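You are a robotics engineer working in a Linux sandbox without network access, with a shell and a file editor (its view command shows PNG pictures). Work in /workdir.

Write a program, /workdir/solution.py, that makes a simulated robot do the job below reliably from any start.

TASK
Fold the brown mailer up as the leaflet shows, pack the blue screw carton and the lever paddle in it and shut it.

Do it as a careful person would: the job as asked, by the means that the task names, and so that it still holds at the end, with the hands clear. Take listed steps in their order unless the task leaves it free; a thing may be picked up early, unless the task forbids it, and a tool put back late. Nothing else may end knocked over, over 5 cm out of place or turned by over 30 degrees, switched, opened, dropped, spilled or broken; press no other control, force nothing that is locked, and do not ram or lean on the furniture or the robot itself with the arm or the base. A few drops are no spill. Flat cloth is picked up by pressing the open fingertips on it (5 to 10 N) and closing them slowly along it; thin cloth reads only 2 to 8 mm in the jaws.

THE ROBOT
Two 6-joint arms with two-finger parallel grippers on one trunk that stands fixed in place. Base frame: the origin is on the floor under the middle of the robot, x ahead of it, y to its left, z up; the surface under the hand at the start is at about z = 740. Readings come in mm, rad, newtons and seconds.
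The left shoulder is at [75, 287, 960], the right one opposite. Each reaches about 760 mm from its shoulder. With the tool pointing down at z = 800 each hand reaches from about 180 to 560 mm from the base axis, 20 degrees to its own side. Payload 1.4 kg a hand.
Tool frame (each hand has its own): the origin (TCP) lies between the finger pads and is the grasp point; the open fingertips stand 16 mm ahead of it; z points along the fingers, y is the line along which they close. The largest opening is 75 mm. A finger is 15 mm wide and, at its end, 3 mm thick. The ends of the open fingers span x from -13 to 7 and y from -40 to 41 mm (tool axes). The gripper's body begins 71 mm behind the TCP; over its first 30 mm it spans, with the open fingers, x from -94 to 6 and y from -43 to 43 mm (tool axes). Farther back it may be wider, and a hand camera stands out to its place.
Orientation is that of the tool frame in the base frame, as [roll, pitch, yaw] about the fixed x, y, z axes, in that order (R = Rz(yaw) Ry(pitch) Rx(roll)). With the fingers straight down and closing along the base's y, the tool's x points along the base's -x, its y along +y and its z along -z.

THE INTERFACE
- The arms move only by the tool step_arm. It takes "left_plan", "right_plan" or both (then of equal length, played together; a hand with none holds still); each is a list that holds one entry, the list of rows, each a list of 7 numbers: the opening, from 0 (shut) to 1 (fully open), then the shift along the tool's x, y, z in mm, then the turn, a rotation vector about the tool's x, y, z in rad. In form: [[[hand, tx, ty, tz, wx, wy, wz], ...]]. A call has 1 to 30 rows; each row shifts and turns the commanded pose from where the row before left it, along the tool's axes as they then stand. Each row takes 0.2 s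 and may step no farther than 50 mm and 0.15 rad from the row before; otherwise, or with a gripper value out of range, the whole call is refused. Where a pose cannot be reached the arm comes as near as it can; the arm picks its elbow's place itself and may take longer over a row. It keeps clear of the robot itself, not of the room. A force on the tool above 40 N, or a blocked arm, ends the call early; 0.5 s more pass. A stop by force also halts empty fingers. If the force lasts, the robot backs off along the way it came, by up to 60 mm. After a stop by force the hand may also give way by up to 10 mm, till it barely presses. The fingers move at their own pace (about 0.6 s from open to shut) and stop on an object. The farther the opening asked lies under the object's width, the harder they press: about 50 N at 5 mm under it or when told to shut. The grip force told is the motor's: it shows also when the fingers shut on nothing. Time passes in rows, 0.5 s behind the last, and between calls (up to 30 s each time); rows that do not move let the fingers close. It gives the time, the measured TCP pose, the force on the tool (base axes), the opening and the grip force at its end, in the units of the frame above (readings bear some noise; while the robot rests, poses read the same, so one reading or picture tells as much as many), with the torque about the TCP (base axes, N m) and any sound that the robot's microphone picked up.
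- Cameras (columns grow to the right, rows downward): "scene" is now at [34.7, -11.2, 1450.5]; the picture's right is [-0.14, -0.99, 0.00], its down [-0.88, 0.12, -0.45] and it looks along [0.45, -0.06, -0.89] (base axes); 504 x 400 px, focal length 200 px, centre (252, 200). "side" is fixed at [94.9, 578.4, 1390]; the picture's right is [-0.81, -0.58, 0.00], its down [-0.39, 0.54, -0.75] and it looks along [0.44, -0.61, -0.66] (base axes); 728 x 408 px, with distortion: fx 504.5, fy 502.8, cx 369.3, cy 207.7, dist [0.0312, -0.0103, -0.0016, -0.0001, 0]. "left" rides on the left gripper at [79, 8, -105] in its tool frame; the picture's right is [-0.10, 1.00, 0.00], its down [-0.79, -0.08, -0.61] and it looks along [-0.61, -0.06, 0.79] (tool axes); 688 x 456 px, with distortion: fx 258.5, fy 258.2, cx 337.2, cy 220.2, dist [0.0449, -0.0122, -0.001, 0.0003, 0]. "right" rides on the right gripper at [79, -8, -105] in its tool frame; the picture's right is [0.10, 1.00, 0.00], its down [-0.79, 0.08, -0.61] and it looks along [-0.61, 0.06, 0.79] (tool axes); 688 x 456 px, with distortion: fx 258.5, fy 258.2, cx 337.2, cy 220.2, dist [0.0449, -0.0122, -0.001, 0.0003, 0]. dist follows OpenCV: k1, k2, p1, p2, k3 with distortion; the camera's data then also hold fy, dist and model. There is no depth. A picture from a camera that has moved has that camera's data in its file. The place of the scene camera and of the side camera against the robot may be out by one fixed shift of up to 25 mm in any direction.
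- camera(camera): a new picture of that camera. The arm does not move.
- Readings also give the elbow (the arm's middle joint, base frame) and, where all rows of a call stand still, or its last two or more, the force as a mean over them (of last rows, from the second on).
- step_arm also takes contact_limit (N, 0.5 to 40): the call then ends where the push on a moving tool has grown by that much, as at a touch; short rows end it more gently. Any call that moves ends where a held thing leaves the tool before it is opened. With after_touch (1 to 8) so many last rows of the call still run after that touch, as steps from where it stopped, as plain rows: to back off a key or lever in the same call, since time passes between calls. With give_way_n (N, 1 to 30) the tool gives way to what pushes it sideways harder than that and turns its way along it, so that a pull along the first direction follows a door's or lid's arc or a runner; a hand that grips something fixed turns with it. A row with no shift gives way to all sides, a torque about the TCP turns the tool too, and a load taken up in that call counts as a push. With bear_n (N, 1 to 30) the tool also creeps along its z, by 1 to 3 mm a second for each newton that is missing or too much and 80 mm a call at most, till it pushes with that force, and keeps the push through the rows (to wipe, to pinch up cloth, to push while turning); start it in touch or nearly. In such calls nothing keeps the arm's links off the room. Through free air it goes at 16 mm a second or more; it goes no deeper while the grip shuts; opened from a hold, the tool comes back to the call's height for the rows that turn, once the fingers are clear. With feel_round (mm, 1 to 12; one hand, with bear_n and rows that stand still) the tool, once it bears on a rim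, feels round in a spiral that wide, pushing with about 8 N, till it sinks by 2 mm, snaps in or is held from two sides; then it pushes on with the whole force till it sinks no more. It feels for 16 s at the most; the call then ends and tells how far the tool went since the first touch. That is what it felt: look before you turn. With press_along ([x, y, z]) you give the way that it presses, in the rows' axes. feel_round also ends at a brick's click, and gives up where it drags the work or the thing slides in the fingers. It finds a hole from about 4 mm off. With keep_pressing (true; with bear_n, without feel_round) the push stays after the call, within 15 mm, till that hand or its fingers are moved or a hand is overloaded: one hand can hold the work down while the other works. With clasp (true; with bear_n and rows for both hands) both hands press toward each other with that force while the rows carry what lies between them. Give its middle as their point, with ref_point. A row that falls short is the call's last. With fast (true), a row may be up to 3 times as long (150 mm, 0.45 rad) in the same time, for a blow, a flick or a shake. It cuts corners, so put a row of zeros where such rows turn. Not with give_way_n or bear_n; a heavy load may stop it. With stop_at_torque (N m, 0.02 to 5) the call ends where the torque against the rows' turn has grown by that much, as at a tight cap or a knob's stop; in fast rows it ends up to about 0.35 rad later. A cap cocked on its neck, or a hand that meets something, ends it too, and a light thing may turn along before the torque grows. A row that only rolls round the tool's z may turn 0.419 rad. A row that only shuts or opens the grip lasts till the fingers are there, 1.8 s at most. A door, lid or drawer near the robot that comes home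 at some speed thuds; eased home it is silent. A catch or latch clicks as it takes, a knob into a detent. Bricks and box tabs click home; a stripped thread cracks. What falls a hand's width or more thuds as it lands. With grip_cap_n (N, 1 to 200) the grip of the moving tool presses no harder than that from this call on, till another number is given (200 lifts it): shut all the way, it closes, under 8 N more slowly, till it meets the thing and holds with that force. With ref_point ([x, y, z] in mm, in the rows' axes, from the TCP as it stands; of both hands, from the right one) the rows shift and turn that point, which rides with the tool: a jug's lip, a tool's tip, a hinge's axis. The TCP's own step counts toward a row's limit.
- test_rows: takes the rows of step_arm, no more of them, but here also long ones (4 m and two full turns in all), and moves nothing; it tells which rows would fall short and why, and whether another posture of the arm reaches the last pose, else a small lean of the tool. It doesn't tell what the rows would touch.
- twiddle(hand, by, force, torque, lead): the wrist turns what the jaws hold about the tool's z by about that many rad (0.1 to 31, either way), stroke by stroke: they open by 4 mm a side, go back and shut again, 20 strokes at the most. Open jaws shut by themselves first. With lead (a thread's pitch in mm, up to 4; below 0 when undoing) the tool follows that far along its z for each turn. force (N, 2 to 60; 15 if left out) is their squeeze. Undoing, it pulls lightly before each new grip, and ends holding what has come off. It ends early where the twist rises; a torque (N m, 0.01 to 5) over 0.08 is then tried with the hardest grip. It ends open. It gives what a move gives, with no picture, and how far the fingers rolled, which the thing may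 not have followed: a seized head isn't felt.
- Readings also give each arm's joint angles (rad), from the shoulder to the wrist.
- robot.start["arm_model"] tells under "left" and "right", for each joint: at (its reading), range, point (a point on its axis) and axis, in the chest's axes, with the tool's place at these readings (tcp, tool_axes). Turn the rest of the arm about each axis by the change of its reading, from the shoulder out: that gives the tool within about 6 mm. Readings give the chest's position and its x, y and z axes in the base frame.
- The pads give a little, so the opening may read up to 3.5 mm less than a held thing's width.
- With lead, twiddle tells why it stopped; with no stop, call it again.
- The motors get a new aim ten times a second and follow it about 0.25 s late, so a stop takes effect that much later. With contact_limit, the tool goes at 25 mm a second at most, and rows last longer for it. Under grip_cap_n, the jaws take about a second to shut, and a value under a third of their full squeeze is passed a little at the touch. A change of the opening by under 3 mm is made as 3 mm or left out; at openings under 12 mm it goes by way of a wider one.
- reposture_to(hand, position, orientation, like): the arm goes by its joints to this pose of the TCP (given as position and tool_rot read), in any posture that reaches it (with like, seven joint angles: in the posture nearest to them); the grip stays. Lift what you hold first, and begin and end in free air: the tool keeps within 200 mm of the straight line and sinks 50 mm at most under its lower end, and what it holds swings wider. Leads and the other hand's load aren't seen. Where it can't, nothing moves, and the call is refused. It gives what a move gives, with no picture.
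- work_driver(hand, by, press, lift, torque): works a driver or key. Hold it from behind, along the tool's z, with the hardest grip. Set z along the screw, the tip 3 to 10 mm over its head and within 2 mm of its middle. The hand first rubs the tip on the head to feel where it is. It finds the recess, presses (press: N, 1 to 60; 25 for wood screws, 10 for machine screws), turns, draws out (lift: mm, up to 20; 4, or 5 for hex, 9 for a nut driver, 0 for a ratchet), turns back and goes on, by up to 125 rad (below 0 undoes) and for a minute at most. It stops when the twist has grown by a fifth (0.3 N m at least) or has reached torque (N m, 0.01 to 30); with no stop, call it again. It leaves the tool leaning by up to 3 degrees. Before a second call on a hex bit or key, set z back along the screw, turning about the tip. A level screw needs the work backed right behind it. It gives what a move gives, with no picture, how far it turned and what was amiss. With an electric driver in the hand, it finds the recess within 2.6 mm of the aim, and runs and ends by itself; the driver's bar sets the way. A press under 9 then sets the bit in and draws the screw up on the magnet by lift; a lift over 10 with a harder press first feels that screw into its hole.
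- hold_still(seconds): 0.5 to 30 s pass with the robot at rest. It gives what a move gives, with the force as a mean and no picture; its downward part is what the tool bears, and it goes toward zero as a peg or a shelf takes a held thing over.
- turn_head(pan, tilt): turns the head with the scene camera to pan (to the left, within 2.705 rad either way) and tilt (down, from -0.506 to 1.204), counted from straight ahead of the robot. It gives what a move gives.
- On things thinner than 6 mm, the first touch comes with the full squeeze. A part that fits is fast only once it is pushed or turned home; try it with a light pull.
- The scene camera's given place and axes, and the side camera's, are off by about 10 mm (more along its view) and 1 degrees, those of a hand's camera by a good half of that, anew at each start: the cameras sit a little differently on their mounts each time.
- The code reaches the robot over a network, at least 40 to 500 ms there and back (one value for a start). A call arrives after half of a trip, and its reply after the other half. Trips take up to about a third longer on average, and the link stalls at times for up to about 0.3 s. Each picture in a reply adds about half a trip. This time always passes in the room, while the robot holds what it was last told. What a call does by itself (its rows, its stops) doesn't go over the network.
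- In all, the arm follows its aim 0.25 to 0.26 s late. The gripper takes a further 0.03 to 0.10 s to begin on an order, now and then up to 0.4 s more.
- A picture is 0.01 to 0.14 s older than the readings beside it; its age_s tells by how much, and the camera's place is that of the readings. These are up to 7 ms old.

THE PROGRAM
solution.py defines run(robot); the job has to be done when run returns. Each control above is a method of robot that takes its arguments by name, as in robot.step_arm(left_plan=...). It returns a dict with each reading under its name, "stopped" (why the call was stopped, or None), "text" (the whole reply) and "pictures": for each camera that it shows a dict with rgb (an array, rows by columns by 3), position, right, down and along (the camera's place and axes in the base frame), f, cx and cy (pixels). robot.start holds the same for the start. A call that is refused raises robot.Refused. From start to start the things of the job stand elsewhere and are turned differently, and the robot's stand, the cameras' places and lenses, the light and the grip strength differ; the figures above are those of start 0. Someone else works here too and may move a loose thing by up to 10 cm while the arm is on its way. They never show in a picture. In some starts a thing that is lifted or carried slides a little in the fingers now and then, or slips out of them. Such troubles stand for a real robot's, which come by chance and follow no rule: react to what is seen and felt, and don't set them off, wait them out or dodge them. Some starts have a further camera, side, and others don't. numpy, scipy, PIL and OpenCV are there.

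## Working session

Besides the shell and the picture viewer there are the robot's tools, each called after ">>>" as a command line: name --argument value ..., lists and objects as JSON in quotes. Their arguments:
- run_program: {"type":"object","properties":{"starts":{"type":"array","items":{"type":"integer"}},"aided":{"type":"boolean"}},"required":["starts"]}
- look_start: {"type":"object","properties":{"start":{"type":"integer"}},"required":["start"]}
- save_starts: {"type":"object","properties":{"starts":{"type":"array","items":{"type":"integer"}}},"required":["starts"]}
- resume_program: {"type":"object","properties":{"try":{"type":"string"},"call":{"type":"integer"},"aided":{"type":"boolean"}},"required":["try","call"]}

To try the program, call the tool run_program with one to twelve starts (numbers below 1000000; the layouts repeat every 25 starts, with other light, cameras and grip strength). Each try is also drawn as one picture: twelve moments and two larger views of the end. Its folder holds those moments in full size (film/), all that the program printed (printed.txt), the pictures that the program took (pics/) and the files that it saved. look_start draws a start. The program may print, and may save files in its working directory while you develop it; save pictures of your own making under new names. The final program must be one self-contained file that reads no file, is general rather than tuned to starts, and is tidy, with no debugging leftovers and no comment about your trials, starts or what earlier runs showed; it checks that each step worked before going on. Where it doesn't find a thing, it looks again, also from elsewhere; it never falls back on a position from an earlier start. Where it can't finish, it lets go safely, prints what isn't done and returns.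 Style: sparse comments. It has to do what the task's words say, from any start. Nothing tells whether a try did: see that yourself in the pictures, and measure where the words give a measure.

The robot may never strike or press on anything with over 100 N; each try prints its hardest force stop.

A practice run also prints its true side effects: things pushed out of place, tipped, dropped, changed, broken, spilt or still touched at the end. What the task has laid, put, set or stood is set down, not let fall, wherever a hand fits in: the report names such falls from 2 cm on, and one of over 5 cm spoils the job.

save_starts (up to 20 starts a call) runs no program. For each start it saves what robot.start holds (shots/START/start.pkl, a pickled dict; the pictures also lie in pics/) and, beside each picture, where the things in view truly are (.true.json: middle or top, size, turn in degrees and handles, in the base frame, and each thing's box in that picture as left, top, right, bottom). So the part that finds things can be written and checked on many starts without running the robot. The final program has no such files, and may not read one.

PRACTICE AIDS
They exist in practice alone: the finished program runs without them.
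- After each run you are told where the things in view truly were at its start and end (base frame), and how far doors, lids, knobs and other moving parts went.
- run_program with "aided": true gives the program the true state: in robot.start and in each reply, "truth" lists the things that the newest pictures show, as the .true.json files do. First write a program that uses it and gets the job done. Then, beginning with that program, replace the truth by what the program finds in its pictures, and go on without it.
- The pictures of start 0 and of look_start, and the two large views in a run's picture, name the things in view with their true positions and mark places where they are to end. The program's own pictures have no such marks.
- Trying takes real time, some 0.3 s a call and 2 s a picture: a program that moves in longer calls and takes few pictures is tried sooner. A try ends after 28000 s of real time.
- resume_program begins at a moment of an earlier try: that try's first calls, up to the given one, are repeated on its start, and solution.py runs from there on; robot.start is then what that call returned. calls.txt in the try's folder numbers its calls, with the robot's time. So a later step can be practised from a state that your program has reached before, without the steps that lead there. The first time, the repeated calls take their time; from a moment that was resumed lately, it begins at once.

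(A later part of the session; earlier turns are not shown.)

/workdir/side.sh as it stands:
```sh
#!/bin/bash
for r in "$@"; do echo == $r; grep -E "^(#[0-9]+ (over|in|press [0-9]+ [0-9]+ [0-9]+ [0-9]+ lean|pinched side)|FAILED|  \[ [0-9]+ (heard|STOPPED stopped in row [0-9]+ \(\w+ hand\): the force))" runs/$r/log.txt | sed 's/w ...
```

```bash
cd /workdir; for r in 15 16 17 18 20; do grep -E "^(#[0-9]+ (in|press [0-9]+ [0-9]+ 0 [0-9]+ lean|pinched side)|FAILED|  \[ [0-9]+ (heard|STOPPED stopped in row [0-9]+ \(\w+ hand\): the force))" runs/100_start$r/log.txt | grep -v -E "press 8 |o9 g|press 12|press 18" | sed 's/wall top/rim/g; s/| box -\?[01] -\?[01] -\?[01] |//; s/STOPPED.*before/STOP/; s/ F .* o/ o/' | cut -c1-115 | awk '/FAILED/{exit} {print}'; echo; done
```

```text
  [ 72 STOP [4.7, -6.7, -2.7] [-2.4, 2.4, -2.1] after [0.7, -0.8, 1.2] [0.5, 1.3, -0.3] ]
#270 in  Rinner=119 | tip -12 29 21 off 4 -4 -3 o50 g1
#273 press 20 12 0 4 lean -17  Rbe=94 Rfe=94 Rinner=84 Rrim=62 | tip -13 28 18 off -4 1 4 o50 g2
#274 press 20 13 0 2 lean -16   | tip -13 28 18 off 1 -0 3 o50 g4
#275 press 20 13 0 0 lean -16   | tip -13 28 18 off 2 0 3 o51 g5
#278 pinched side wall  back=89 Lbe=82 Rbe=90 Rfe=90 Rinner=121 Rrim=58 | tip 90 33 25 off -0 2 1 o8 g31
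  [ 282 heard : click, click ]
  [ 282 STOP [3.3, -1.9, -4.0] [-4.4, 0.2, 26.1] after [0.7, 0.2, -0.5] [0.2, -0.3, -1.6] ]
#315 in  Linner=105 Lrim=34 | tip -17 -24 22 off -1 9 -1 o50 g1
#318 press 20 12 0 4 lean -19  Lbe=99 Lfe=99 Lrim=73 | tip -20 -23 18 off -1 0 3 o50 g3
  [ 319 STOP [-9.7, 19.0, 29.0] [1.2, 0.0, 16.9] after [-1.0, 0.8, 1.7] [-1.5, -0.9, 1.8] ]
#323 press 20 13 0 2 lean -17  Lbe=94 Lfe=93 Linner=68 Lrim=75 | tip -20 -24 19 off 1 -1 3 o50 g3
#324 press 20 13 0 0 lean -18  Lbe=98 Lfe=99 Linner=66 | tip -20 -23 17 off 2 1 1 o51 g5
#326 pinched side wall | box 2 0 -1 | Lbe=90 Lfe=90 Linner=108 Lrim=72 | tip -87 31 19 off 4 0 -3 o8 g54
  [ 328 heard : click, click ]

#273 in  Rinner=125 | tip -12 27 22 off 3 -6 -1 o50 g0
#276 press 20 12 0 4 lean -17  Rbe=92 Rfe=91 Rinner=84 Rrim=64 | tip -13 26 20 off -5 -0 2 o50 g2
#277 press 20 13 0 2 lean -15  Rinner=82 | tip -12 26 19 off 2 -0 2 o51 g4
#278 press 20 13 0 0 lean -14   | tip -12 27 19 off 3 1 3 o51 g5
#281 pinched side wall | box 0 -2 1 | back=88 Rbe=90 Rinner=121 Rrim=58 | tip 88 28 24 off -2 -3 -4 o8 g33
  [ 285 heard : click, click ]
#286 pinched side wall | box -2 -2 1 | Lbe=72 Rfe=90 Rinner=95 Rrim=85 | tip 87 29 18 off -3 -2 -2 o8 g57
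#317 in  Linner=128 Lrim=24 | tip -9 -22 13 off 7 11 -11 o50 g0
#320 press 20 12 0 4 lean -20 | box 3 -1 1 | Lbe=93 Lfe=93 Linner=127 Lrim=26 | tip -15 -17 8 off -5 0 4 o51 g5
#321 press 20 13 0 2 lean -20 | box 3 0 1 |  | tip -16 -18 9 off -0 -1 4 o51 g6
#322 press 20 13 0 0 lean -20 | box 3 0 1 |  | tip -16 -18 9 off 2 -0 3 o51 g7
#324 pinched side wall | box 14 3 1 tilt 1 | Lbe=90 Lfe=90 Linner=122 Lrim=57 | tip -92 23 13 off -1 -8 -1 o40 g56

#280 in | box -0 -2 1 | Rinner=104 Rrim=40 | tip -12 28 20 off 4 -5 -4 o50 g1
#283 press 20 12 0 4 lean -17 | box -0 -2 1 | Rbe=100 Rfe=98 Rrim=61 | tip -12 27 18 off -1 1 4 o51 g4
#284 press 20 13 0 2 lean -16   | tip -12 28 18 off 1 1 3 o51 g6
#285 press 20 13 0 0 lean -16   | tip -13 28 18 off 2 -0 2 o51 g6
#288 pinched side wall | box -5 -4 2 | back=88 Lbe=89 Rbe=90 Rfe=90 Rinner=119 | tip 86 29 25 off -4 -2 -0 o8 g44
  [ 291 heard : click, click ]
#323 in  Linner=48 Lrim=98 | tip -12 -20 16 off 4 13 -8 o50 g1
#326 press 20 12 0 4 lean -16  Linner=52 | tip -11 -20 15 off -1 -2 5 o51 g6
#327 press 20 13 0 2 lean -14  Linner=54 | tip -10 -20 15 off 2 -0 3 o51 g7
#328 press 20 13 0 0 lean -14   | tip -10 -21 16 off 3 -1 3 o51 g8
  [ 329 heard : click, click ]

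  [ 99 STOP [-4.4, -1.6, 27.1] [-1.5, 0.9, 1.0] after [-0.3, -0.1, 1.2] [-0.4, 0.2, -0.3] ]
#291 in | box -2 0 0 | Rinner=116 | tip -16 36 23 off -0 3 -1 o51 g0
#294 press 20 12 0 4 lean -20 | box -2 0 0 | Rinner=76 Rrim=65 | tip -20 34 18 off -3 0 3 o51 g3
#295 press 20 13 0 2 lean -19 | box -4 0 0 |  | tip -23 35 19 off -2 1 4 o51 g4
#296 press 20 13 0 0 lean -19 | box -4 0 0 |  | tip -23 35 18 off 3 -0 2 o51 g5
#299 pinched side wall | box -6 -5 1 tilt 1 | back=90 Lbe=81 Rinner=119 Rrim=60 | tip 84 33 27 off -6 2 1 o8 g32
  [ 303 heard : click, click ]
#338 in  Linner=56 Lrim=98 | tip -6 -19 8 off 10 14 -15 o50 g1
#341 press 20 12 0 4 lean -14 | box 5 -1 1 | Linner=60 | tip -9 -15 3 off -4 1 3 o51 g4
  [ 342 STOP [-9.5, 18.0, 26.2] [0.7, -2.0, 18.3] after [0.7, -0.1, 0.3] [0.2, -1.9, 1.5] ]
#346 press 20 13 0 2 lean -14 | box 6 -1 1 |  | tip -10 -17 5 off -0 -1 4 o51 g4
#347 press 20 13 0 0 lean -15 | box 10 -0 1 |  | tip -16 -18 6 off -4 -2 4 o51 g5
#349 pinched side wall | box 25 10 0 tilt 5 | Lbe=94 Lfe=94 Linner=89 Lrim=78 | tip -66 31 23 off 24 -0 12 o42 g52

#281 in  Rinner=114 | tip -15 30 23 off 1 -3 -1 o50 g1
#284 press 20 12 0 4 lean -17  Rinner=78 Rrim=67 | tip -18 27 17 off -2 0 3 o50 g4
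#285 press 20 13 0 2 lean -15   | tip -17 28 17 off 2 1 3 o51 g5
#286 press 20 13 0 0 lean -14   | tip -16 28 18 off 4 0 3 o51 g6
#289 pinched side wall | box -3 3 1 | back=90 Lbe=82 Rinner=116 Rrim=64 | tip 86 33 25 off -4 2 0 o8 g30
  [ 293 heard : click, click ]
#327 in | box 2 -1 -1 | Lrim=94 | tip -12 -21 17 off 3 12 -6 o51 g1
#330 press 20 12 0 4 lean -14 | box 2 -1 -1 | Linner=54 | tip -10 -21 16 off 0 -0 4 o52 g6
#331 press 20 13 0 2 lean -13 | box 7 -0 -1 |  | tip -14 -22 16 off -3 -1 3 o52 g6
#332 press 20 13 0 0 lean -13 | box 7 -0 -1 |  | tip -15 -23 17 off 2 -1 4 o52 g7
  [ 333 STOP [-7.1, 22.1, 29.8] [2.1, -1.1, 16.5] after [0.3, -0.3, 1.6] [-1.1, -1.5, 2.0] ]
  [ 339 heard : click, click ]
```

```bash
cd /workdir && ls && wc -l dev/p*.py && cat dev/p5_job.py
```

```text
b.py
build.py
built.py
chk.sh
dev
dev_076
dev_078
dev_085
dev_094
dev_098
dry.py
exp_latch.py
full.py
geo.py
l.sh
l2.sh
last.sh
pics
res.sh
runs
shots
side.sh
solution.py
start0
summ.py
v
  476 dev/p1_core.py
  327 dev/p2_see.py
  124 dev/p3_scout.py
  159 dev/p4_hands.py
  838 dev/p5_job.py
   38 dev/plan.py
 1962 total


# ---------------------------------------------------------------- front and back walls

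class Walls(Hands):
    lifts = 0

    def turned(self, side):
        """Where the mailer lies while its long walls are folded: the lid toward that side."""
        return flat(max(370, self.edge + 62), -80 * side, -90 + 85 * side)

    def square(self):
        """Where the mailer lies for the rest of the job: the lid away from the robot."""
        return flat(max(396, self.edge + 70), 0, -90)

    def lid_side(self):
        return 1 if wrap(yaw_of(self.box) + 90) > 0 else -1

    def front_forks(self, pitches):
        return [(arm, Fork(arm, self.hinge("front", along), way, pitch))
                for pitch in pitches for along in (-28, 28, -60, 60) for arm in self.arms for way in (1, -1)]

    def lifters(self):
        """The hands and forks that can lift the front wall where it lies."""
        for arm, fork in self.front_forks((0, 8, 16)):
            poses = raised(fork(-5, 3, 0, 75), 95), fork(-12, 3, -3, 60), fork(5, 3, 46, 75), fork(-12, 3, 46, 20)
            if fork.force > 24 and all(map(arm.reaches, poses)) and arm.strength(fork(0, 3, 42, 62)) > 18:
                yield arm, fork

    def strokes(self, goal):
        """Ways to push the blank by its edge, best first: the fingertip's track and where the blank ends."""
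        found, limit = [], max(self.edge + 430, apply(self.box, EDGE_POINTS)[:, 0].max() + 3)
        items = np.array([place[:3, 3] for place in self.places.values()])
        for x, y, way, s, skew in ((*edge, s, skew) for edge in PUSH_EDGES for s in (1, -1) for skew in (-25, 0, 25)):
            point, inward = np.array([s * x, y, 0]), about(UP, way)[0] * [s, -1, 0]
            force, lever = about(UP, skew) @ inward, point - BALANCE
            spin = np.cross(lever, force) / GYRATION ** 2
            scale = 10 / np.linalg.norm(force + np.cross(spin, lever))
            step = pose(BALANCE) @ pose(force * scale, turn(spin * scale)) @ pose(-BALANCE)
            box, track = self.box, [apply(self.box, point - d * inward) for d in (17, 10, 3)]
            for _ in range(16):
                box = box @ step
                outline = apply(box, EDGE_POINTS[::3])
                track = track + [apply(box, point - 3 * inward)]
                if outline[:, 0].max() > limit or np.linalg.norm(outline[:, None] - items, axis=-1).min() < 50:
                    break
                if min(spot[0] for spot in track) > self.edge + 30 and apply(box, BALANCE)[0] > self.edge + 60:
                    found.append((moved(box, goal) + 80 * gap(box, goal)[1], track, box))
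        return [stroke[1:] for stroke in sorted(found, key=lambda stroke: stroke[0])]

    def shove(self, goal):
        """Slides the flat blank toward goal with one fingertip on the table behind its edge."""
        for track, box in self.strokes(goal):
            arm, way = self.arm_at(np.sign(track[0][1] + track[-1][1])), unit(track[-1] - track[0])
            tries = (pose(R=about(UP, arm.bearing(track[0])) @ facing(0, lean)) for lean in (0, 10, 20, 30))
            T = next((T for T in tries if T[:3, 2] @ way < 0.15 and all(
                arm.reaches(pose(spot) @ T) for spot in (track[0] + 70 * UP, track[-1], track[-1] + 70 * UP))), None)
            if T is not None:
                break
        else:
            raise Failed("no hand can move the mailer")
        path = [pose(spot - 3 * UP) @ T for spot in track]
        note('shove', arm.name, apply(inv(self.box), track[2]), track[0], track[-1], T[:3, 2], '->', box[:2, 3], wrap(yaw_of(box) + 90))
        self.travel({arm: raised(path[0], 70)}, grips={arm: [0]})
        if self.observe() < 6:
            self.move({arm: raised(path[0], 10)}, step=18, free=False, exact=2)
            self.follow({arm: [raised(path[0], h) for h in (7, 4, 1, 0)]}, push={arm: [down(f) for f in (0, 2, 5, 8)]})
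            self.follow({arm: path}, push={arm: 4 * way - 8 * UP})
            dbg('shoved', arm, None)
            self.box = box
        self.rise(arm)
        self.park(arm)
        self.observe()

    def draw_near(self):
        """Moves the blank until a hand can lift its front wall."""
        s = self.lid_side()
        if not any(self.lifters()):
            self.shove(flat(max(390, self.edge + 75), 65 * s, -90 + s * np.clip(s * wrap(yaw_of(self.box) + 90), 58, 95)))
        return any(self.lifters())

    def stand_front(self):
        """Lifts the front wall far enough to serve as a handle."""
        angle = self.angles.get("front", 0)
        if angle < HANDLE and self.draw_near():
            self.slack.add("front")
            choices = list(self.lifters())
            self.lifts += 1
            self.lift(*choices[(self.lifts - 1) % len(choices)], 64.9, (32, 42, 40, 38) if angle < 15 else (42, 38))
            self.park()
            self.angles["front"] = 38
            self.observe({"front": 25})
        return self.angles.get("front", 0) >= HANDLE

    def astride_front(self, fork, width):
        """Where jaws of this width have the leaning front wall between them."""
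        rest = np.radians(min(self.angles["front"], 90))
        depth = min(65 * np.sin(rest) - 12, 36)
        angle = max(rest, np.arctan2(depth, width - CARD))
        z, play = 20 * np.sin(rest) + 45 * np.sin(angle) - depth, width - CARD - depth / np.tan(angle)
        return fork(z / np.tan(angle) - CARD / 2 - min(0.6 * play, 20), z, 0, width)

    def take_front(self, arm, fork):
        """Closes the jaws round the front wall and follows it up as they stand it upright."""
        widths, start = np.r_[67:20:-8, 20:2:-4], self.astride_front(fork, 75)
        over_lid = [arm.above(start, h) for h in (250, 170) if "lid" in self.slack]
        self.travel({arm: over_lid + [raised(start, 75)]}, grips={arm: [1]}, grip_cap_n=200)
        self.move({arm: start}, step=18, free=False)
        dbg('astride', arm, fork.frame)
        self.follow({arm: [self.astride_front(fork, w) for w in widths]}, grips={arm: widths / 75}, grip_cap_n=40, rest=0)
        self.pinch(arm, 40, "front wall")
        self.angles["front"] = max(self.angles["front"], 44)

    def bring(self, goal):
        """Slides the mailer toward goal by its front wall, as far as one grip allows."""
        if not self.stand_front():
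            return False
        angle = np.radians(max(self.angles["front"], 44))
        recoil = pose([0, 11 / np.tan(angle) + 28 * np.cos(angle), 0])
        count = 2 + int(max(gap(self.box, goal)[0] / 22, gap(self.box, goal)[1] / 0.09))
        way = [between(self.box, goal @ inv(recoil), k / count) for k in range(count + 1)]
        best = (0,)
        for arm, fork in self.front_forks((20, 8, 30)):
            grip = inv(self.box) @ fork(-CARD / 2, 33, 0, CARD)
            if best[0] <= count and all(arm.reaches(raised(self.astride_front(fork, 75), h)) for h in (0, 75)):
                reach = next((k for k, B in enumerate(way) if not arm.reaches(raised(B @ grip, 56))), count + 1)
                best = max(best, (reach, arm, fork), key=lambda c: c[0])
        if best[0] < 2:
            raise Failed("no hand can move the mailer")
        reach, arm, fork = best
        note('bring', arm.name, reach, count + 1, fork.pitch, fork.way)
        self.take_front(arm, fork)
        grip = inv(self.box) @ fork(-CARD / 2, apply(inv(fork.frame), arm.tip()[:3, 3])[2], 0, CARD)
        self.follow({arm: [raised(B @ grip, 3) for B in way[:reach]] + [way[reach - 1] @ grip]}, rest=2)
        dbg('brought', arm, None)
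        self.box = way[reach - 1] @ recoil
        self.let_go(arm, 0.7, 80)
        self.park(arm)
        self.observe({"front": 15})
        return moved(self.box, goal) < 25

    def turn_sideways(self):
        return self.bring(self.turned(self.lid_side()))

    def turn_square(self):
        return self.bring(self.square())

    def lift_tuck(self):
        s = self.lid_side()
        arm = self.arm_at(s)
        self.slack.add("tuck")
        self.lift(arm, Fork(arm, self.hinge("tuck", -20 * s), -s), 58.4, (35, 38))
        self.angles["tuck"] = 25
        return True

    def raise_back(self):
        """A finger goes in under the tuck flap, swings lid and back wall over and flattens the wall on the floor."""
        s = self.lid_side()
        arm, holder = self.arm_at(s), self.arm_at(-s)
        self.hold(holder, self.slant([-10 * s, -20, 4], 0, 24, -90 * s))
        self.observe()

        def finger(y, z, lean):
            return self.slant([-10 * s, y, z], 180, lean, -90 * s)

        crease, low, steep = self.hinge("back"), finger(0, 0, 55)[:3, :3], finger(0, 0, 48)[:3, :3]
        self.travel({arm: finger(315, 75, 55)}, grips={arm: [0]})
        self.move({arm: finger(305, 6, 55)}, step=15, free=False)
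        self.move({arm: finger(270, 5, 55)}, step=8, free=False)
        self.slack |= {"back", "lid", ("back ear", 1), ("back ear", -1)}
        arc = [(10 * s, *station) for station in BACK_ARC]
        self.sweep(arm, crease, arc[:9], low, 3)
        dbg('up', arm, crease)
        self.sweep(arm, crease, arc[8:], [low] + [steep] * 3, 4.8, step=8)
        self.flatten(arm, crease)
        self.sweep(arm, crease, [(10 * s, 150, 55), (10 * s, 60, 55)], steep, 0)
        self.release(holder, 90)
        self.move({arm: [finger(200, 50, 48), arm.above(finger(240, 0, 20), 230)]}, step=35)
        self.park()
        self.angles.update({"back": 80, "lid": -28, ("back ear", 1): -34, ("back ear", -1): -34})
        self.observe({"back": 25, "lid": 20, "tuck": 15, ("back ear", 1): 15, ("back ear", -1): 15})
        return self.angles["back"] > 72

    def raise_front(self):
        s = self.lid_side()
        arm, holder = self.arm_at(-s), self.arm_at(s)
        spot, start = self.at(-55 * s, 22, 4, -90 * s, 10), self.slant([40 * s, -135, 35], 0, 52, -90 * s)
        self.travel({holder: [holder.above(spot, h) for h in (250, 170, 100)]})
        self.hold(holder, spot)
        self.travel({arm: raised(start, 70)}, grips={arm: [0]})
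        self.move({arm: start}, step=20)
        crease, orient = self.hinge("front"), start[:3, :3]
        self.slack |= {("front ear", 1), ("front ear", -1)}
        self.sweep(arm, crease, [(40 * s, 24, 78), (40 * s, 36, 58), (40 * s, 100, 56)], orient, 3.5)
        self.sweep(arm, crease, [(40 * s, 100, 56), (40 * s, 150, 56)], orient, 4.5)
        self.flatten(arm, crease)
        self.sweep(arm, crease, [(40 * s, 160, 56), (40 * s, 75, 58), (40 * s, 60, 90)], orient, 0)
        self.release(holder, 90)
        self.move({holder: holder.above(spot, 250)})
        self.park()
        self.angles.update({"front": 85, ("front ear", 1): -34, ("front ear", -1): -34})
        self.observe({"front": 20, "back": 8, "lid": 8, ("front ear", 1): 15, ("front ear", -1): 15})
        return self.angles["front"] > 74


# Where the blank's right half can be pushed: a point on its edge and the way into the card.
PUSH_EDGES = [(200, 52.5, -90), (200, -52.5, 90), (227.5, 0, 180), (141, -86, 180), (141, 86, 180), (50, -121.4, 90), (108, -118, 90),
              (138, 187, 180), (116, 211.5, -109), (77, 256, 180), (35, 289.5, -90)]
BALANCE, GYRATION = np.array([0, 57, 0]), 145
HANDLE = 26  # degrees from which the jaws get round the front wall


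# The finger's way round the back wall's crease: angle and radius.
BACK_ARC = [(1, 213), (8, 205), (20, 196), (32, 188), (48, 178), (66, 165), (76, 110), (82, 60), (100, 52), (125, 55), (140, 55), (165, 55)]


# ---------------------------------------------------------------- ears and side walls

class Sides(Walls):
    def steady(self, arm):
        """One hand pins the floor on its own side, clear of walls and lid."""
        s = -arm.side
        T = self.slant([s * 30, -19, 4], s * 60, 28, s * 22)
        self.travel({arm: [raised(arm.goal, max(0, TABLE + 110 - arm.goal[2, 3])), raised(T, 110)]}, grips={arm: [0]})
        self.hold(arm, T)

    def fold_ear(self, arm, s):
        """Swings a back ear flat against its wall; s is 1 on the right."""
        x, z = np.array([s, 0, 0]), np.array([0, -1, 0])
        crease = self.box @ pose([s * 90, HALF_DEPTH, CARD / 2], about([1, 0, 0], -BACK_SAG) @ np.c_[x, np.cross(z, x), z])
        for k, (retreat, path) in enumerate(EAR_PATHS):
            stations = [(s * height, angle, radius) for height, angle, radius, *_ in path]
            poses = [arm.eased(pose(apply(crease, about([0, -1, 0], angle) @ [radius, along, 0]),
                                    self.slant([0, 0, 0], s * azimuth, lean, s * heading)[:3, :3]))
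                     for (along, angle, radius), (*_, azimuth, lean, heading) in zip(stations, path)]
            turns = [T[:3, :3] for T in poses]
            outside = pose(poses[0][:3, 3] + self.box[:3, :3] @ [s * 50, 0, 0], turns[0])
            if k == 0:
                self.travel({arm: arm.above(outside, 85)}, grips={arm: [0]})
            self.move({arm: [arm.above(outside, 40), poses[0]]}, step=22)
            dbg('start', arm, crease)
            self.sweep(arm, crease, stations, turns, 0.8, step=9, rest=2)
            dbg('end', arm, crease)
            if retreat:
                back = [(along, angle, radius + 6) for along, angle, radius in stations[:-retreat - 1:-1]]
                self.sweep(arm, crease, back, turns[:-retreat - 1:-1], 0, step=20, rest=0)
            self.follow({arm: [arm.tip() @ pose([0, 0, -d]) for d in (12, 35, 65)]}, rest=0)
        dbg('back', arm, crease)

    def turn_ear(self, arm, s):
        """Takes a front ear between the nearly shut jaws, turns it in beyond square and leaves it square."""
        def fork(angle, radius, pitch, aside=0, height=41, sag=6):
            wall = self.box @ pose([s * 90, -HALF_DEPTH, CARD / 2], about([1, 0, 0], sag) @ about(UP, 90 - s * (90 - angle)))
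            return wall @ pose([radius, s * aside, height], facing(0, pitch))

        start = fork(12, 24, -16, -24, sag=2)
        self.travel({arm: raised(start, 55)}, grips={arm: [0.72]})
        self.move({arm: start}, step=18, free=False, exact=3)
        dbg('start', arm, None)
        path = [fork(12, r, -16, aside, sag=3) for r, aside in ((27, -21), (30, -17), (33, -12), (35, -7), (36, -4))]
        self.follow({arm: path}, grips={arm: [0.6, 0.45, 0.3, 0.16, 0.06]}, rest=2)
        dbg('caught', arm, None)
        pitch = lambda angle: np.interp(angle, (12, 60, 110, 158), (-16, 4, 18, 24))
        self.follow({arm: [fork(a, 36 + a / 27, pitch(a)) for a in np.linspace(12, 163, 21)]}, rest=2)
        dbg('turned', arm, None)
        self.follow({arm: [fork(a, 40, 22, sag=sag) for a, sag in zip(np.linspace(148, 96, 6), np.linspace(6, 0, 6))]})
< truncated lines 302-580 >
..., 0))
        arm, grip = self.pick(item, place, PLAIN + SLANTED)
        goals = [spot @ pose(R=about(UP, a)) @ grip for a in range(0, 360, 15)]
        goal = min(filter(arm.reaches, goals), key=lambda G: abs(yaw_of(G @ inv(pose(R=facing())))))
        self.put(arm, goal, [raised(goal, 28)])
        return handy(self.find_item(item), 50)

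    def pack(self, item):
        least = self.empty.setdefault(item.name, self.filled()) + 450
        if self.filled() < least:
            place = self.find_item(item)
            if gap(place, self.box)[0] < 70:
                return True
            if self.grasp_pose(self.arm_at(np.sign(place[1, 3])), item, place, PLAIN) is None:
                self.clear_away(item)
                place = self.find_item(item)
            arm, grip = self.pick(item, place, PLAIN)
            slot = min((pose([item.slot, 13, CARD], about(UP, a)) @ grip for a in (90, -90)),
                       key=lambda G: gap(self.box @ G, self.at(0, 0, 0))[1])

            def beside(distance, height):
                return self.box @ pose([-arm.side * distance, -10, height], slot[:3, :3])

            # The hand turns well away from the standing lid.
            outward = max(0, 330 - arm.side * (arm.goal[1, 3] - self.box[1, 3]))
            self.carry(arm, [arm.near(pose([0, arm.side * outward, 18]) @ arm.goal), beside(320, 28)])
            self.observe()
            self.put(arm, self.box @ slot, [beside(200, 28), beside(200, 90), raised(self.box @ slot, 85)])
            self.park(arm)
            self.observe()
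        return self.filled() > least

    def filled(self):
        """How much of the mailer's floor is covered by something other than card (mm²)."""
        x, y = self.box[:2, 3]
        view = TopView(self.scene(), TABLE + 18, (x - 100, x + 100), (y - 100, y + 100), 2)
        inside = np.all(np.abs(apply(inv(self.box), view.points)[..., :2]) < (76, 48), -1)
        area = 4 * (inside & (view.tone < -0.25)).sum()
        note('filled', area)
        return area


PLAIN = [(0, pitch, roll) for pitch in (30, 20) for roll in (0, 6, 12)]
SLANTED = [(0, 8, 12), (15, 32, 12), (0, 42, 12), (15, 42, 15), (30, 42, 15), (0, 0, 0), (0, -15, 0), (0, -15, 12)]


# ---------------------------------------------------------------- the lid

class Job(Packer):
    def wing_fork(self, arm, along, pitch):
        s = -arm.side
        return Fork(arm, self.hinge(("wing", s), s * along), s, pitch)

    def take_lid(self, arm):
        """Pinches the lid and its flat wing from the side, which stands the lid upright."""
        self.angles["lid"] = 0
        fork = self.wing_fork(arm, -28, -20)
        self.travel({arm: arm.near(fork(76, 16, -90, 75, along=10))}, grips={arm: [1]}, grip_cap_n=200)
        self.move({arm: fork(-17, 16, -90, 75)}, step=18, exact=2.5)
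        dbg('astride', arm, fork.frame)
        widths = (66, 57, 48, 39, 30, 21, 12)
        self.follow({arm: [fork(-17, min(16, w / 2), -90, w) for w in widths]}, grips={arm: [w / 75 for w in widths]}, rest=0)
        self.pinch(arm, 30, "lid")
        self.slide(arm, self.square())
        arm.grasp = inv(self.lid()) @ arm.tip()

    def lid(self, angle=None):
        return self.box @ folded(self.angles if angle is None else {"back": 90, "lid": angle})["lid"]

    def swing_lid(self, arms, angle, weight=8):
        """Turns the lid to this angle by the hands that hold it."""
        steps = np.linspace(self.angles["lid"], angle, 3 + int(abs(angle - self.angles["lid"]) / 6))[1:]
        self.follow({arm: [self.lid(a) @ arm.grasp for a in steps] for arm in arms}, push={arm: down(weight) for arm in arms}, rest=2)
        self.angles = {**self.angles, "lid": angle}
        dbg('swung', arms[0], None)

    def fold_flap(self, arm, crease, start, end, stiffness, wing=None):
        """One finger pushes a flap of the lid round its crease, while the other passes behind the lid."""
        def station(angle, radius, width=56, push=1.0):
            c, s = np.cos(np.radians(angle)), np.sin(np.radians(angle))
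            force = push * np.clip(20 + angle, 0, 29 + 0.4 * angle) * stiffness / radius
            return radius * c, radius * s, np.interp(angle, (0, 100), (-78, -90)), width, crease.pitch, 0, -s * force, c * force

        angle, radius, push = start - 26, 47, 1.0
        first = station(angle, radius, push=0)
        outside = crease(first[0] + 34, *first[1:4])
        self.travel({arm: [arm.near(outside @ pose([0, 0, -30])), outside]}, grips={arm: [56 / 75]}, grip_cap_n=200)
        self.move({arm: crease(*first[:4])}, step=18, exact=2.5)
        for _ in range(9):
            goal = min(angle + 34, end)
            self.trace([crease], [station(angle, radius, push=push), station(goal, np.interp(goal, (0, 120), (46, 36)), push=push)], step=9)
            if wing:  # the mailer twists under the push
                self.angles[wing], local = goal, inv(self.box) @ crease.frame
                self.observe({wing: 15})
                crease.frame = self.box @ local
            u, _, z = apply(inv(crease.frame), arm.tip()[:3, 3]) + [0, 0, 28]
            before, angle, radius = angle, np.degrees(np.arctan2(z, u)), np.hypot(u, z)
            dbg(f'arc {angle:.0f} {radius:.0f} {push:.1f}', arm, crease.frame)
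            push += 0.4 * (angle < before + 16)
            if goal == end and angle > end - 12:
                return station(angle, radius)
        raise Failed("a flap of the lid does not fold")

    def fold_tuck(self, arm):
        crease = Fork(arm, self.hinge("tuck", -25), 1, 20)
        self.fold_flap(arm, crease, 22, 118, 2.5)
        self.leave_flap(arm, crease, 56)

    def fold_wing(self, arm, along):
        """Folds this hand's wing well in and keeps it between the jaws, against the lid."""
        crease = self.wing_fork(arm, along, -17)
        self.flatten_wings([crease], self.fold_flap(arm, crease, 0, 118, 1.7, ("wing", -arm.side)))

    def flatten_wings(self, forks, *stations):
        self.trace(forks, [*stations, (-21, 28, -90, 31, -17, 0, -1.5, -1), (-24, 16, -90, 18, -17, 0, -1, 0),
                           (-24, 7, -90, 9, -17, 0, 0, 0)], step=8)
        for fork in forks:
            self.pinch(fork.arm, 22, "folded wing", 3.3, 12)
            fork.arm.grasp = inv(self.lid()) @ fork.arm.goal
            self.angles["wing", -fork.arm.side] = 172

    def leave_wing(self, arm, width=30):
        self.leave_flap(arm, self.wing_fork(arm, 0, -17), width)
        self.angles["wing", -arm.side] = WING_REST

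    def take_wings(self):
        """Takes the lid again by both folded wings at once, so that the two pushes cancel."""
        self.angles.update({("wing", 1): WING_REST, ("wing", -1): WING_REST})
        self.observe({"lid": 15, "tuck": 10})
        forks, start = [self.wing_fork(arm, 4, -17) for arm in self.arms], (50, 27, -90, 50, -17, 0, 0, 0)
        self.travel({fork.arm: [fork.arm.near(fork(u, *start[1:6])) for u in (90, 50)] for fork in forks},
                    grips={arm: [50 / 75] for arm in self.arms}, grip_cap_n=200)
        dbg('beside', self.left, forks[0].frame)
        self.flatten_wings(forks, start, (0, 27, -90, 50, -17, 0, -1, 0), (-14, 28, -90, 44, -17, 0, -2.5, -0.5))
        self.bear(self.left, 8)
        self.leave_wing(self.right)
        self.park(self.right)

    def ridge(self, arm, elevation):
        return Fork(arm, self.lid(90 - elevation) @ CREASES["tuck"][0] @ pose([0, -30, 0]), 1, 15)

    def shut_lid(self, arm, holder):
        """Leads the tuck flap in behind the front wall and presses the lid home."""
        crease = self.ridge(arm, 47)
        T = crease(*RIDGE[0][:6])
        self.travel({arm: [arm.near(arm.goal @ pose([0, 0, -30])), arm.eased(self.slant([150, 0, 200], 70, 45, 90)), arm.near(T @ pose([0, 0, -35]))]},
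                    grips={arm: [RIDGE[0][3] / 75]}, grip_cap_n=200)
        self.move({arm: T}, step=15, exact=2)
        dbg('astride', arm, crease.frame)
        self.trace([crease], RIDGE[:3], step=8)
        dbg('ridge', arm, crease.frame)
        self.trace([crease], RIDGE[2:], step=8, rest=2)
        dbg('ridge', arm, crease.frame)
        elevations = [e for e in range(44, 24, -3) if holder.reaches(self.lid(90 - e) @ holder.grasp)] or [47]
        forks = [self.ridge(arm, e) for e in elevations]
        self.follow({arm: [fork(*RIDGE[-1][:6]) for fork in forks], holder: [self.lid(90 - e) @ holder.grasp for e in elevations]},
                    push={arm: [-4 * fork.frame[:3, 0] - 1.5 * UP for fork in forks], holder: -4 * UP})
        self.angles["lid"] = 90 - elevations[-1]
        dbg(f'lowered {elevations[-1]}', holder, None)
        self.leave_wing(holder, 17)
        self.travel({holder: [holder.near(holder.goal @ pose([0, 0, -30])), self.parked(holder)]})
        dbg('holder gone', arm, None)
        self.follow({arm: [self.ridge(arm, e)(*RIDGE[-1][:6]) for e in range(elevations[-1] - 2, 17, -3)]}, push={arm: down(2.5)})
        dbg('entered', arm, None)
        T = arm.tip()
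        finger = np.array([0, np.sign(T[:3, 1] @ self.box[:3, 1]), 0])
        spot, upright = apply(T, finger * arm.opening / 2), self.at(0, 0, 0, 90, 15, -6)

        def on_finger(rows):
            path, pushes = [], []
            for place, width, share, weight in rows:
                R = between(T, upright, share)[:3, :3]
                force = -weight * (UP + 0.3 * (place[2] > TABLE + 72) * self.box[:3, 1])
                path.append(pose(place - R @ finger * width / 2, R))
                pushes.append(np.r_[force, np.cross(R @ finger * width / 2, force)])
            self.follow({arm: path}, push={arm: pushes}, grips={arm: [row[1] / 75 for row in rows]})
            dbg(f'on finger {np.round(apply(inv(self.box), apply(arm.tip(), finger * arm.opening / 2)))} {np.round(apply(inv(self.box), place))}', arm, None)

        on_finger([(spot, w, share, 3.5) for w, share in ((38, 0.12), (41, 0.27), (44, 0.42), (47, 0.56))])
        on_finger([(spot, w, share, 3.5) for w, share in ((52, 0.7), (58, 0.85), (64, 1), (70, 1))])
        home = spot - 4 * self.box[:3, 1] + (TABLE + 70 - spot[2]) * UP
        on_finger([(spot + (home - spot) * t, 70, 1, 5 + 3 * t) for t in (0.25, 0.5, 0.75, 1)])
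        for force in (10, 18):
            T = raised(arm.tip(), -2)
            self.follow({arm: [T]}, push={arm: np.r_[-force * UP, np.cross(T[:3, :3] @ finger * 35, -force * UP)]}, rest=2)
            dbg('press', arm, None)
        self.release(arm, 70)

    def leave_flap(self, arm, fork, width=30):
        arm.press = 0
        T = arm.tip()
        self.follow({arm: [T] * 3}, grips={arm: [arm.grip, width / 75]}, grip_cap_n=200)
        self.follow({arm: [pose(T[:3, 3] + d * fork.frame[:3, 0], T[:3, :3]) for d in (6, 14, 24, 36, 50, 70)]})
        dbg('left', arm, fork.frame)

    def fold_lid_flaps(self):
        """Leaves the lid half shut in the left hand, with tuck flap and wings folded."""
        left, right = self.arms
        again = self.angles.get(("wing", -1), 0) > 100
        if again:
            self.take_wings()
        else:
            self.take_lid(left)
        self.swing_lid([left], 25)
        left.press = 10
        self.observe()
        self.fold_tuck(right)
        self.move({right: right.eased(self.slant([170, 20, 200], 80, 45, 90))})
        self.angles["tuck"] = 65
        if not again:
            self.swing_lid([left], -4)
            self.bear(left, 14)
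            self.observe()
            self.fold_wing(right, -18)
            self.bear(right, 14)
            self.leave_flap(left, self.wing_fork(left, -28, -20))
            self.observe()
            self.fold_wing(left, 4)
            self.leave_wing(right)
        self.slide(left, flat(475, 0, -93))  # nearer, the wrist could not follow the lid down
        self.observe()
        self.swing_lid([left], 43, 6)
        self.observe()
        return True

    def lid_angle(self):
        """Measures the lid from the side, where a gap shows best."""
        arm = self.right
        self.travel({arm: [arm.above(arm.goal, 200), arm.eased(self.at(300, -30, 160, 70, 30))]}, grips={arm: [1]})
        self.observe({"lid": 12, "tuck": 10}, [arm])
        return self.angles["lid"]

    def close(self):
        arm = self.right
        if self.angles["lid"] < 72:
            if self.left.opening > 12:
                self.fold_lid_flaps()
            self.shut_lid(arm, self.left)
            self.angles.update({"lid": 88, "tuck": 88})
        else:
            self.hold(arm, self.at(0, -30, 68, 0, 15), 20)
            self.release(arm, 70)
        shut = self.lid_angle() > 85.5
        self.park()
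        return shut

    def let_all_go(self):
        self.put_back()
        for arm in sorted(self.arms, key=lambda arm: arm.press):
            self.let_go(arm, min(1, arm.opening / 75 + 0.4), 110)
        self.park()

    def ensure(self, what, step, *arguments):
        """Does a step again until it tells that it has worked."""
        for _ in range(5):
            mark(self, what)
            try:
                if step(*arguments):
                    return
            except Failed as error:
                note('FAILED', what, error)
                self.let_all_go()
                if self.eye is not None:
                    self.observe(dict.fromkeys(self.slack, 15))
        raise Failed(f"could not {what}")

    def steps(self):
        """The job in its order: what each step is called, what does it, and with what."""
        items = (CARTON, PADDLE)
        make_room = [(f"move the {item.name} aside", self.clear_away, item) for item in items] + [("move the mailer within reach", self.draw_near)]
        return [
            ("find the flat mailer", self.find_blank),
            ("calibrate the arms", self.calibrate),
            *make_room * 2,
            ("lift the front wall", self.stand_front),
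            ("turn the mailer sideways", self.turn_sideways),
            ("lift the tuck flap", self.lift_tuck),
            ("raise the back wall", self.raise_back),
            ("raise the front wall", self.raise_front),
            ("turn the mailer square", self.turn_square),
            *((f"fold the {arm.name} ears", self.fold_ears, arm) for arm in self.arms),
            ("roll the right side", self.close_right),
            ("roll the left side", self.close_left),
            *((f"pack the {item.name}", self.pack, item) for item in items),
            ("fold the wings and the tuck flap", self.fold_lid_flaps),
            ("shut the lid", self.close),
        ]


WING_REST = 103  # degrees that a wing springs back to once it has been folded flat

# The same for the front fingertip round the tuck flap's crease, with the other fingertip ending on the lid.
RIDGE = [(32, 33, -136, 60, 15, 0, 0, 0), (16, 42, -136, 64, 15, 0, -1, 0.5), (1, 42, -134, 61, 15, 0, -3, 0),
         (-12, 38, -129, 50, 15, 0, -4.5, -0.5), (-22, 31, -123, 38, 15, 0, -4.5, 0.5)]
```

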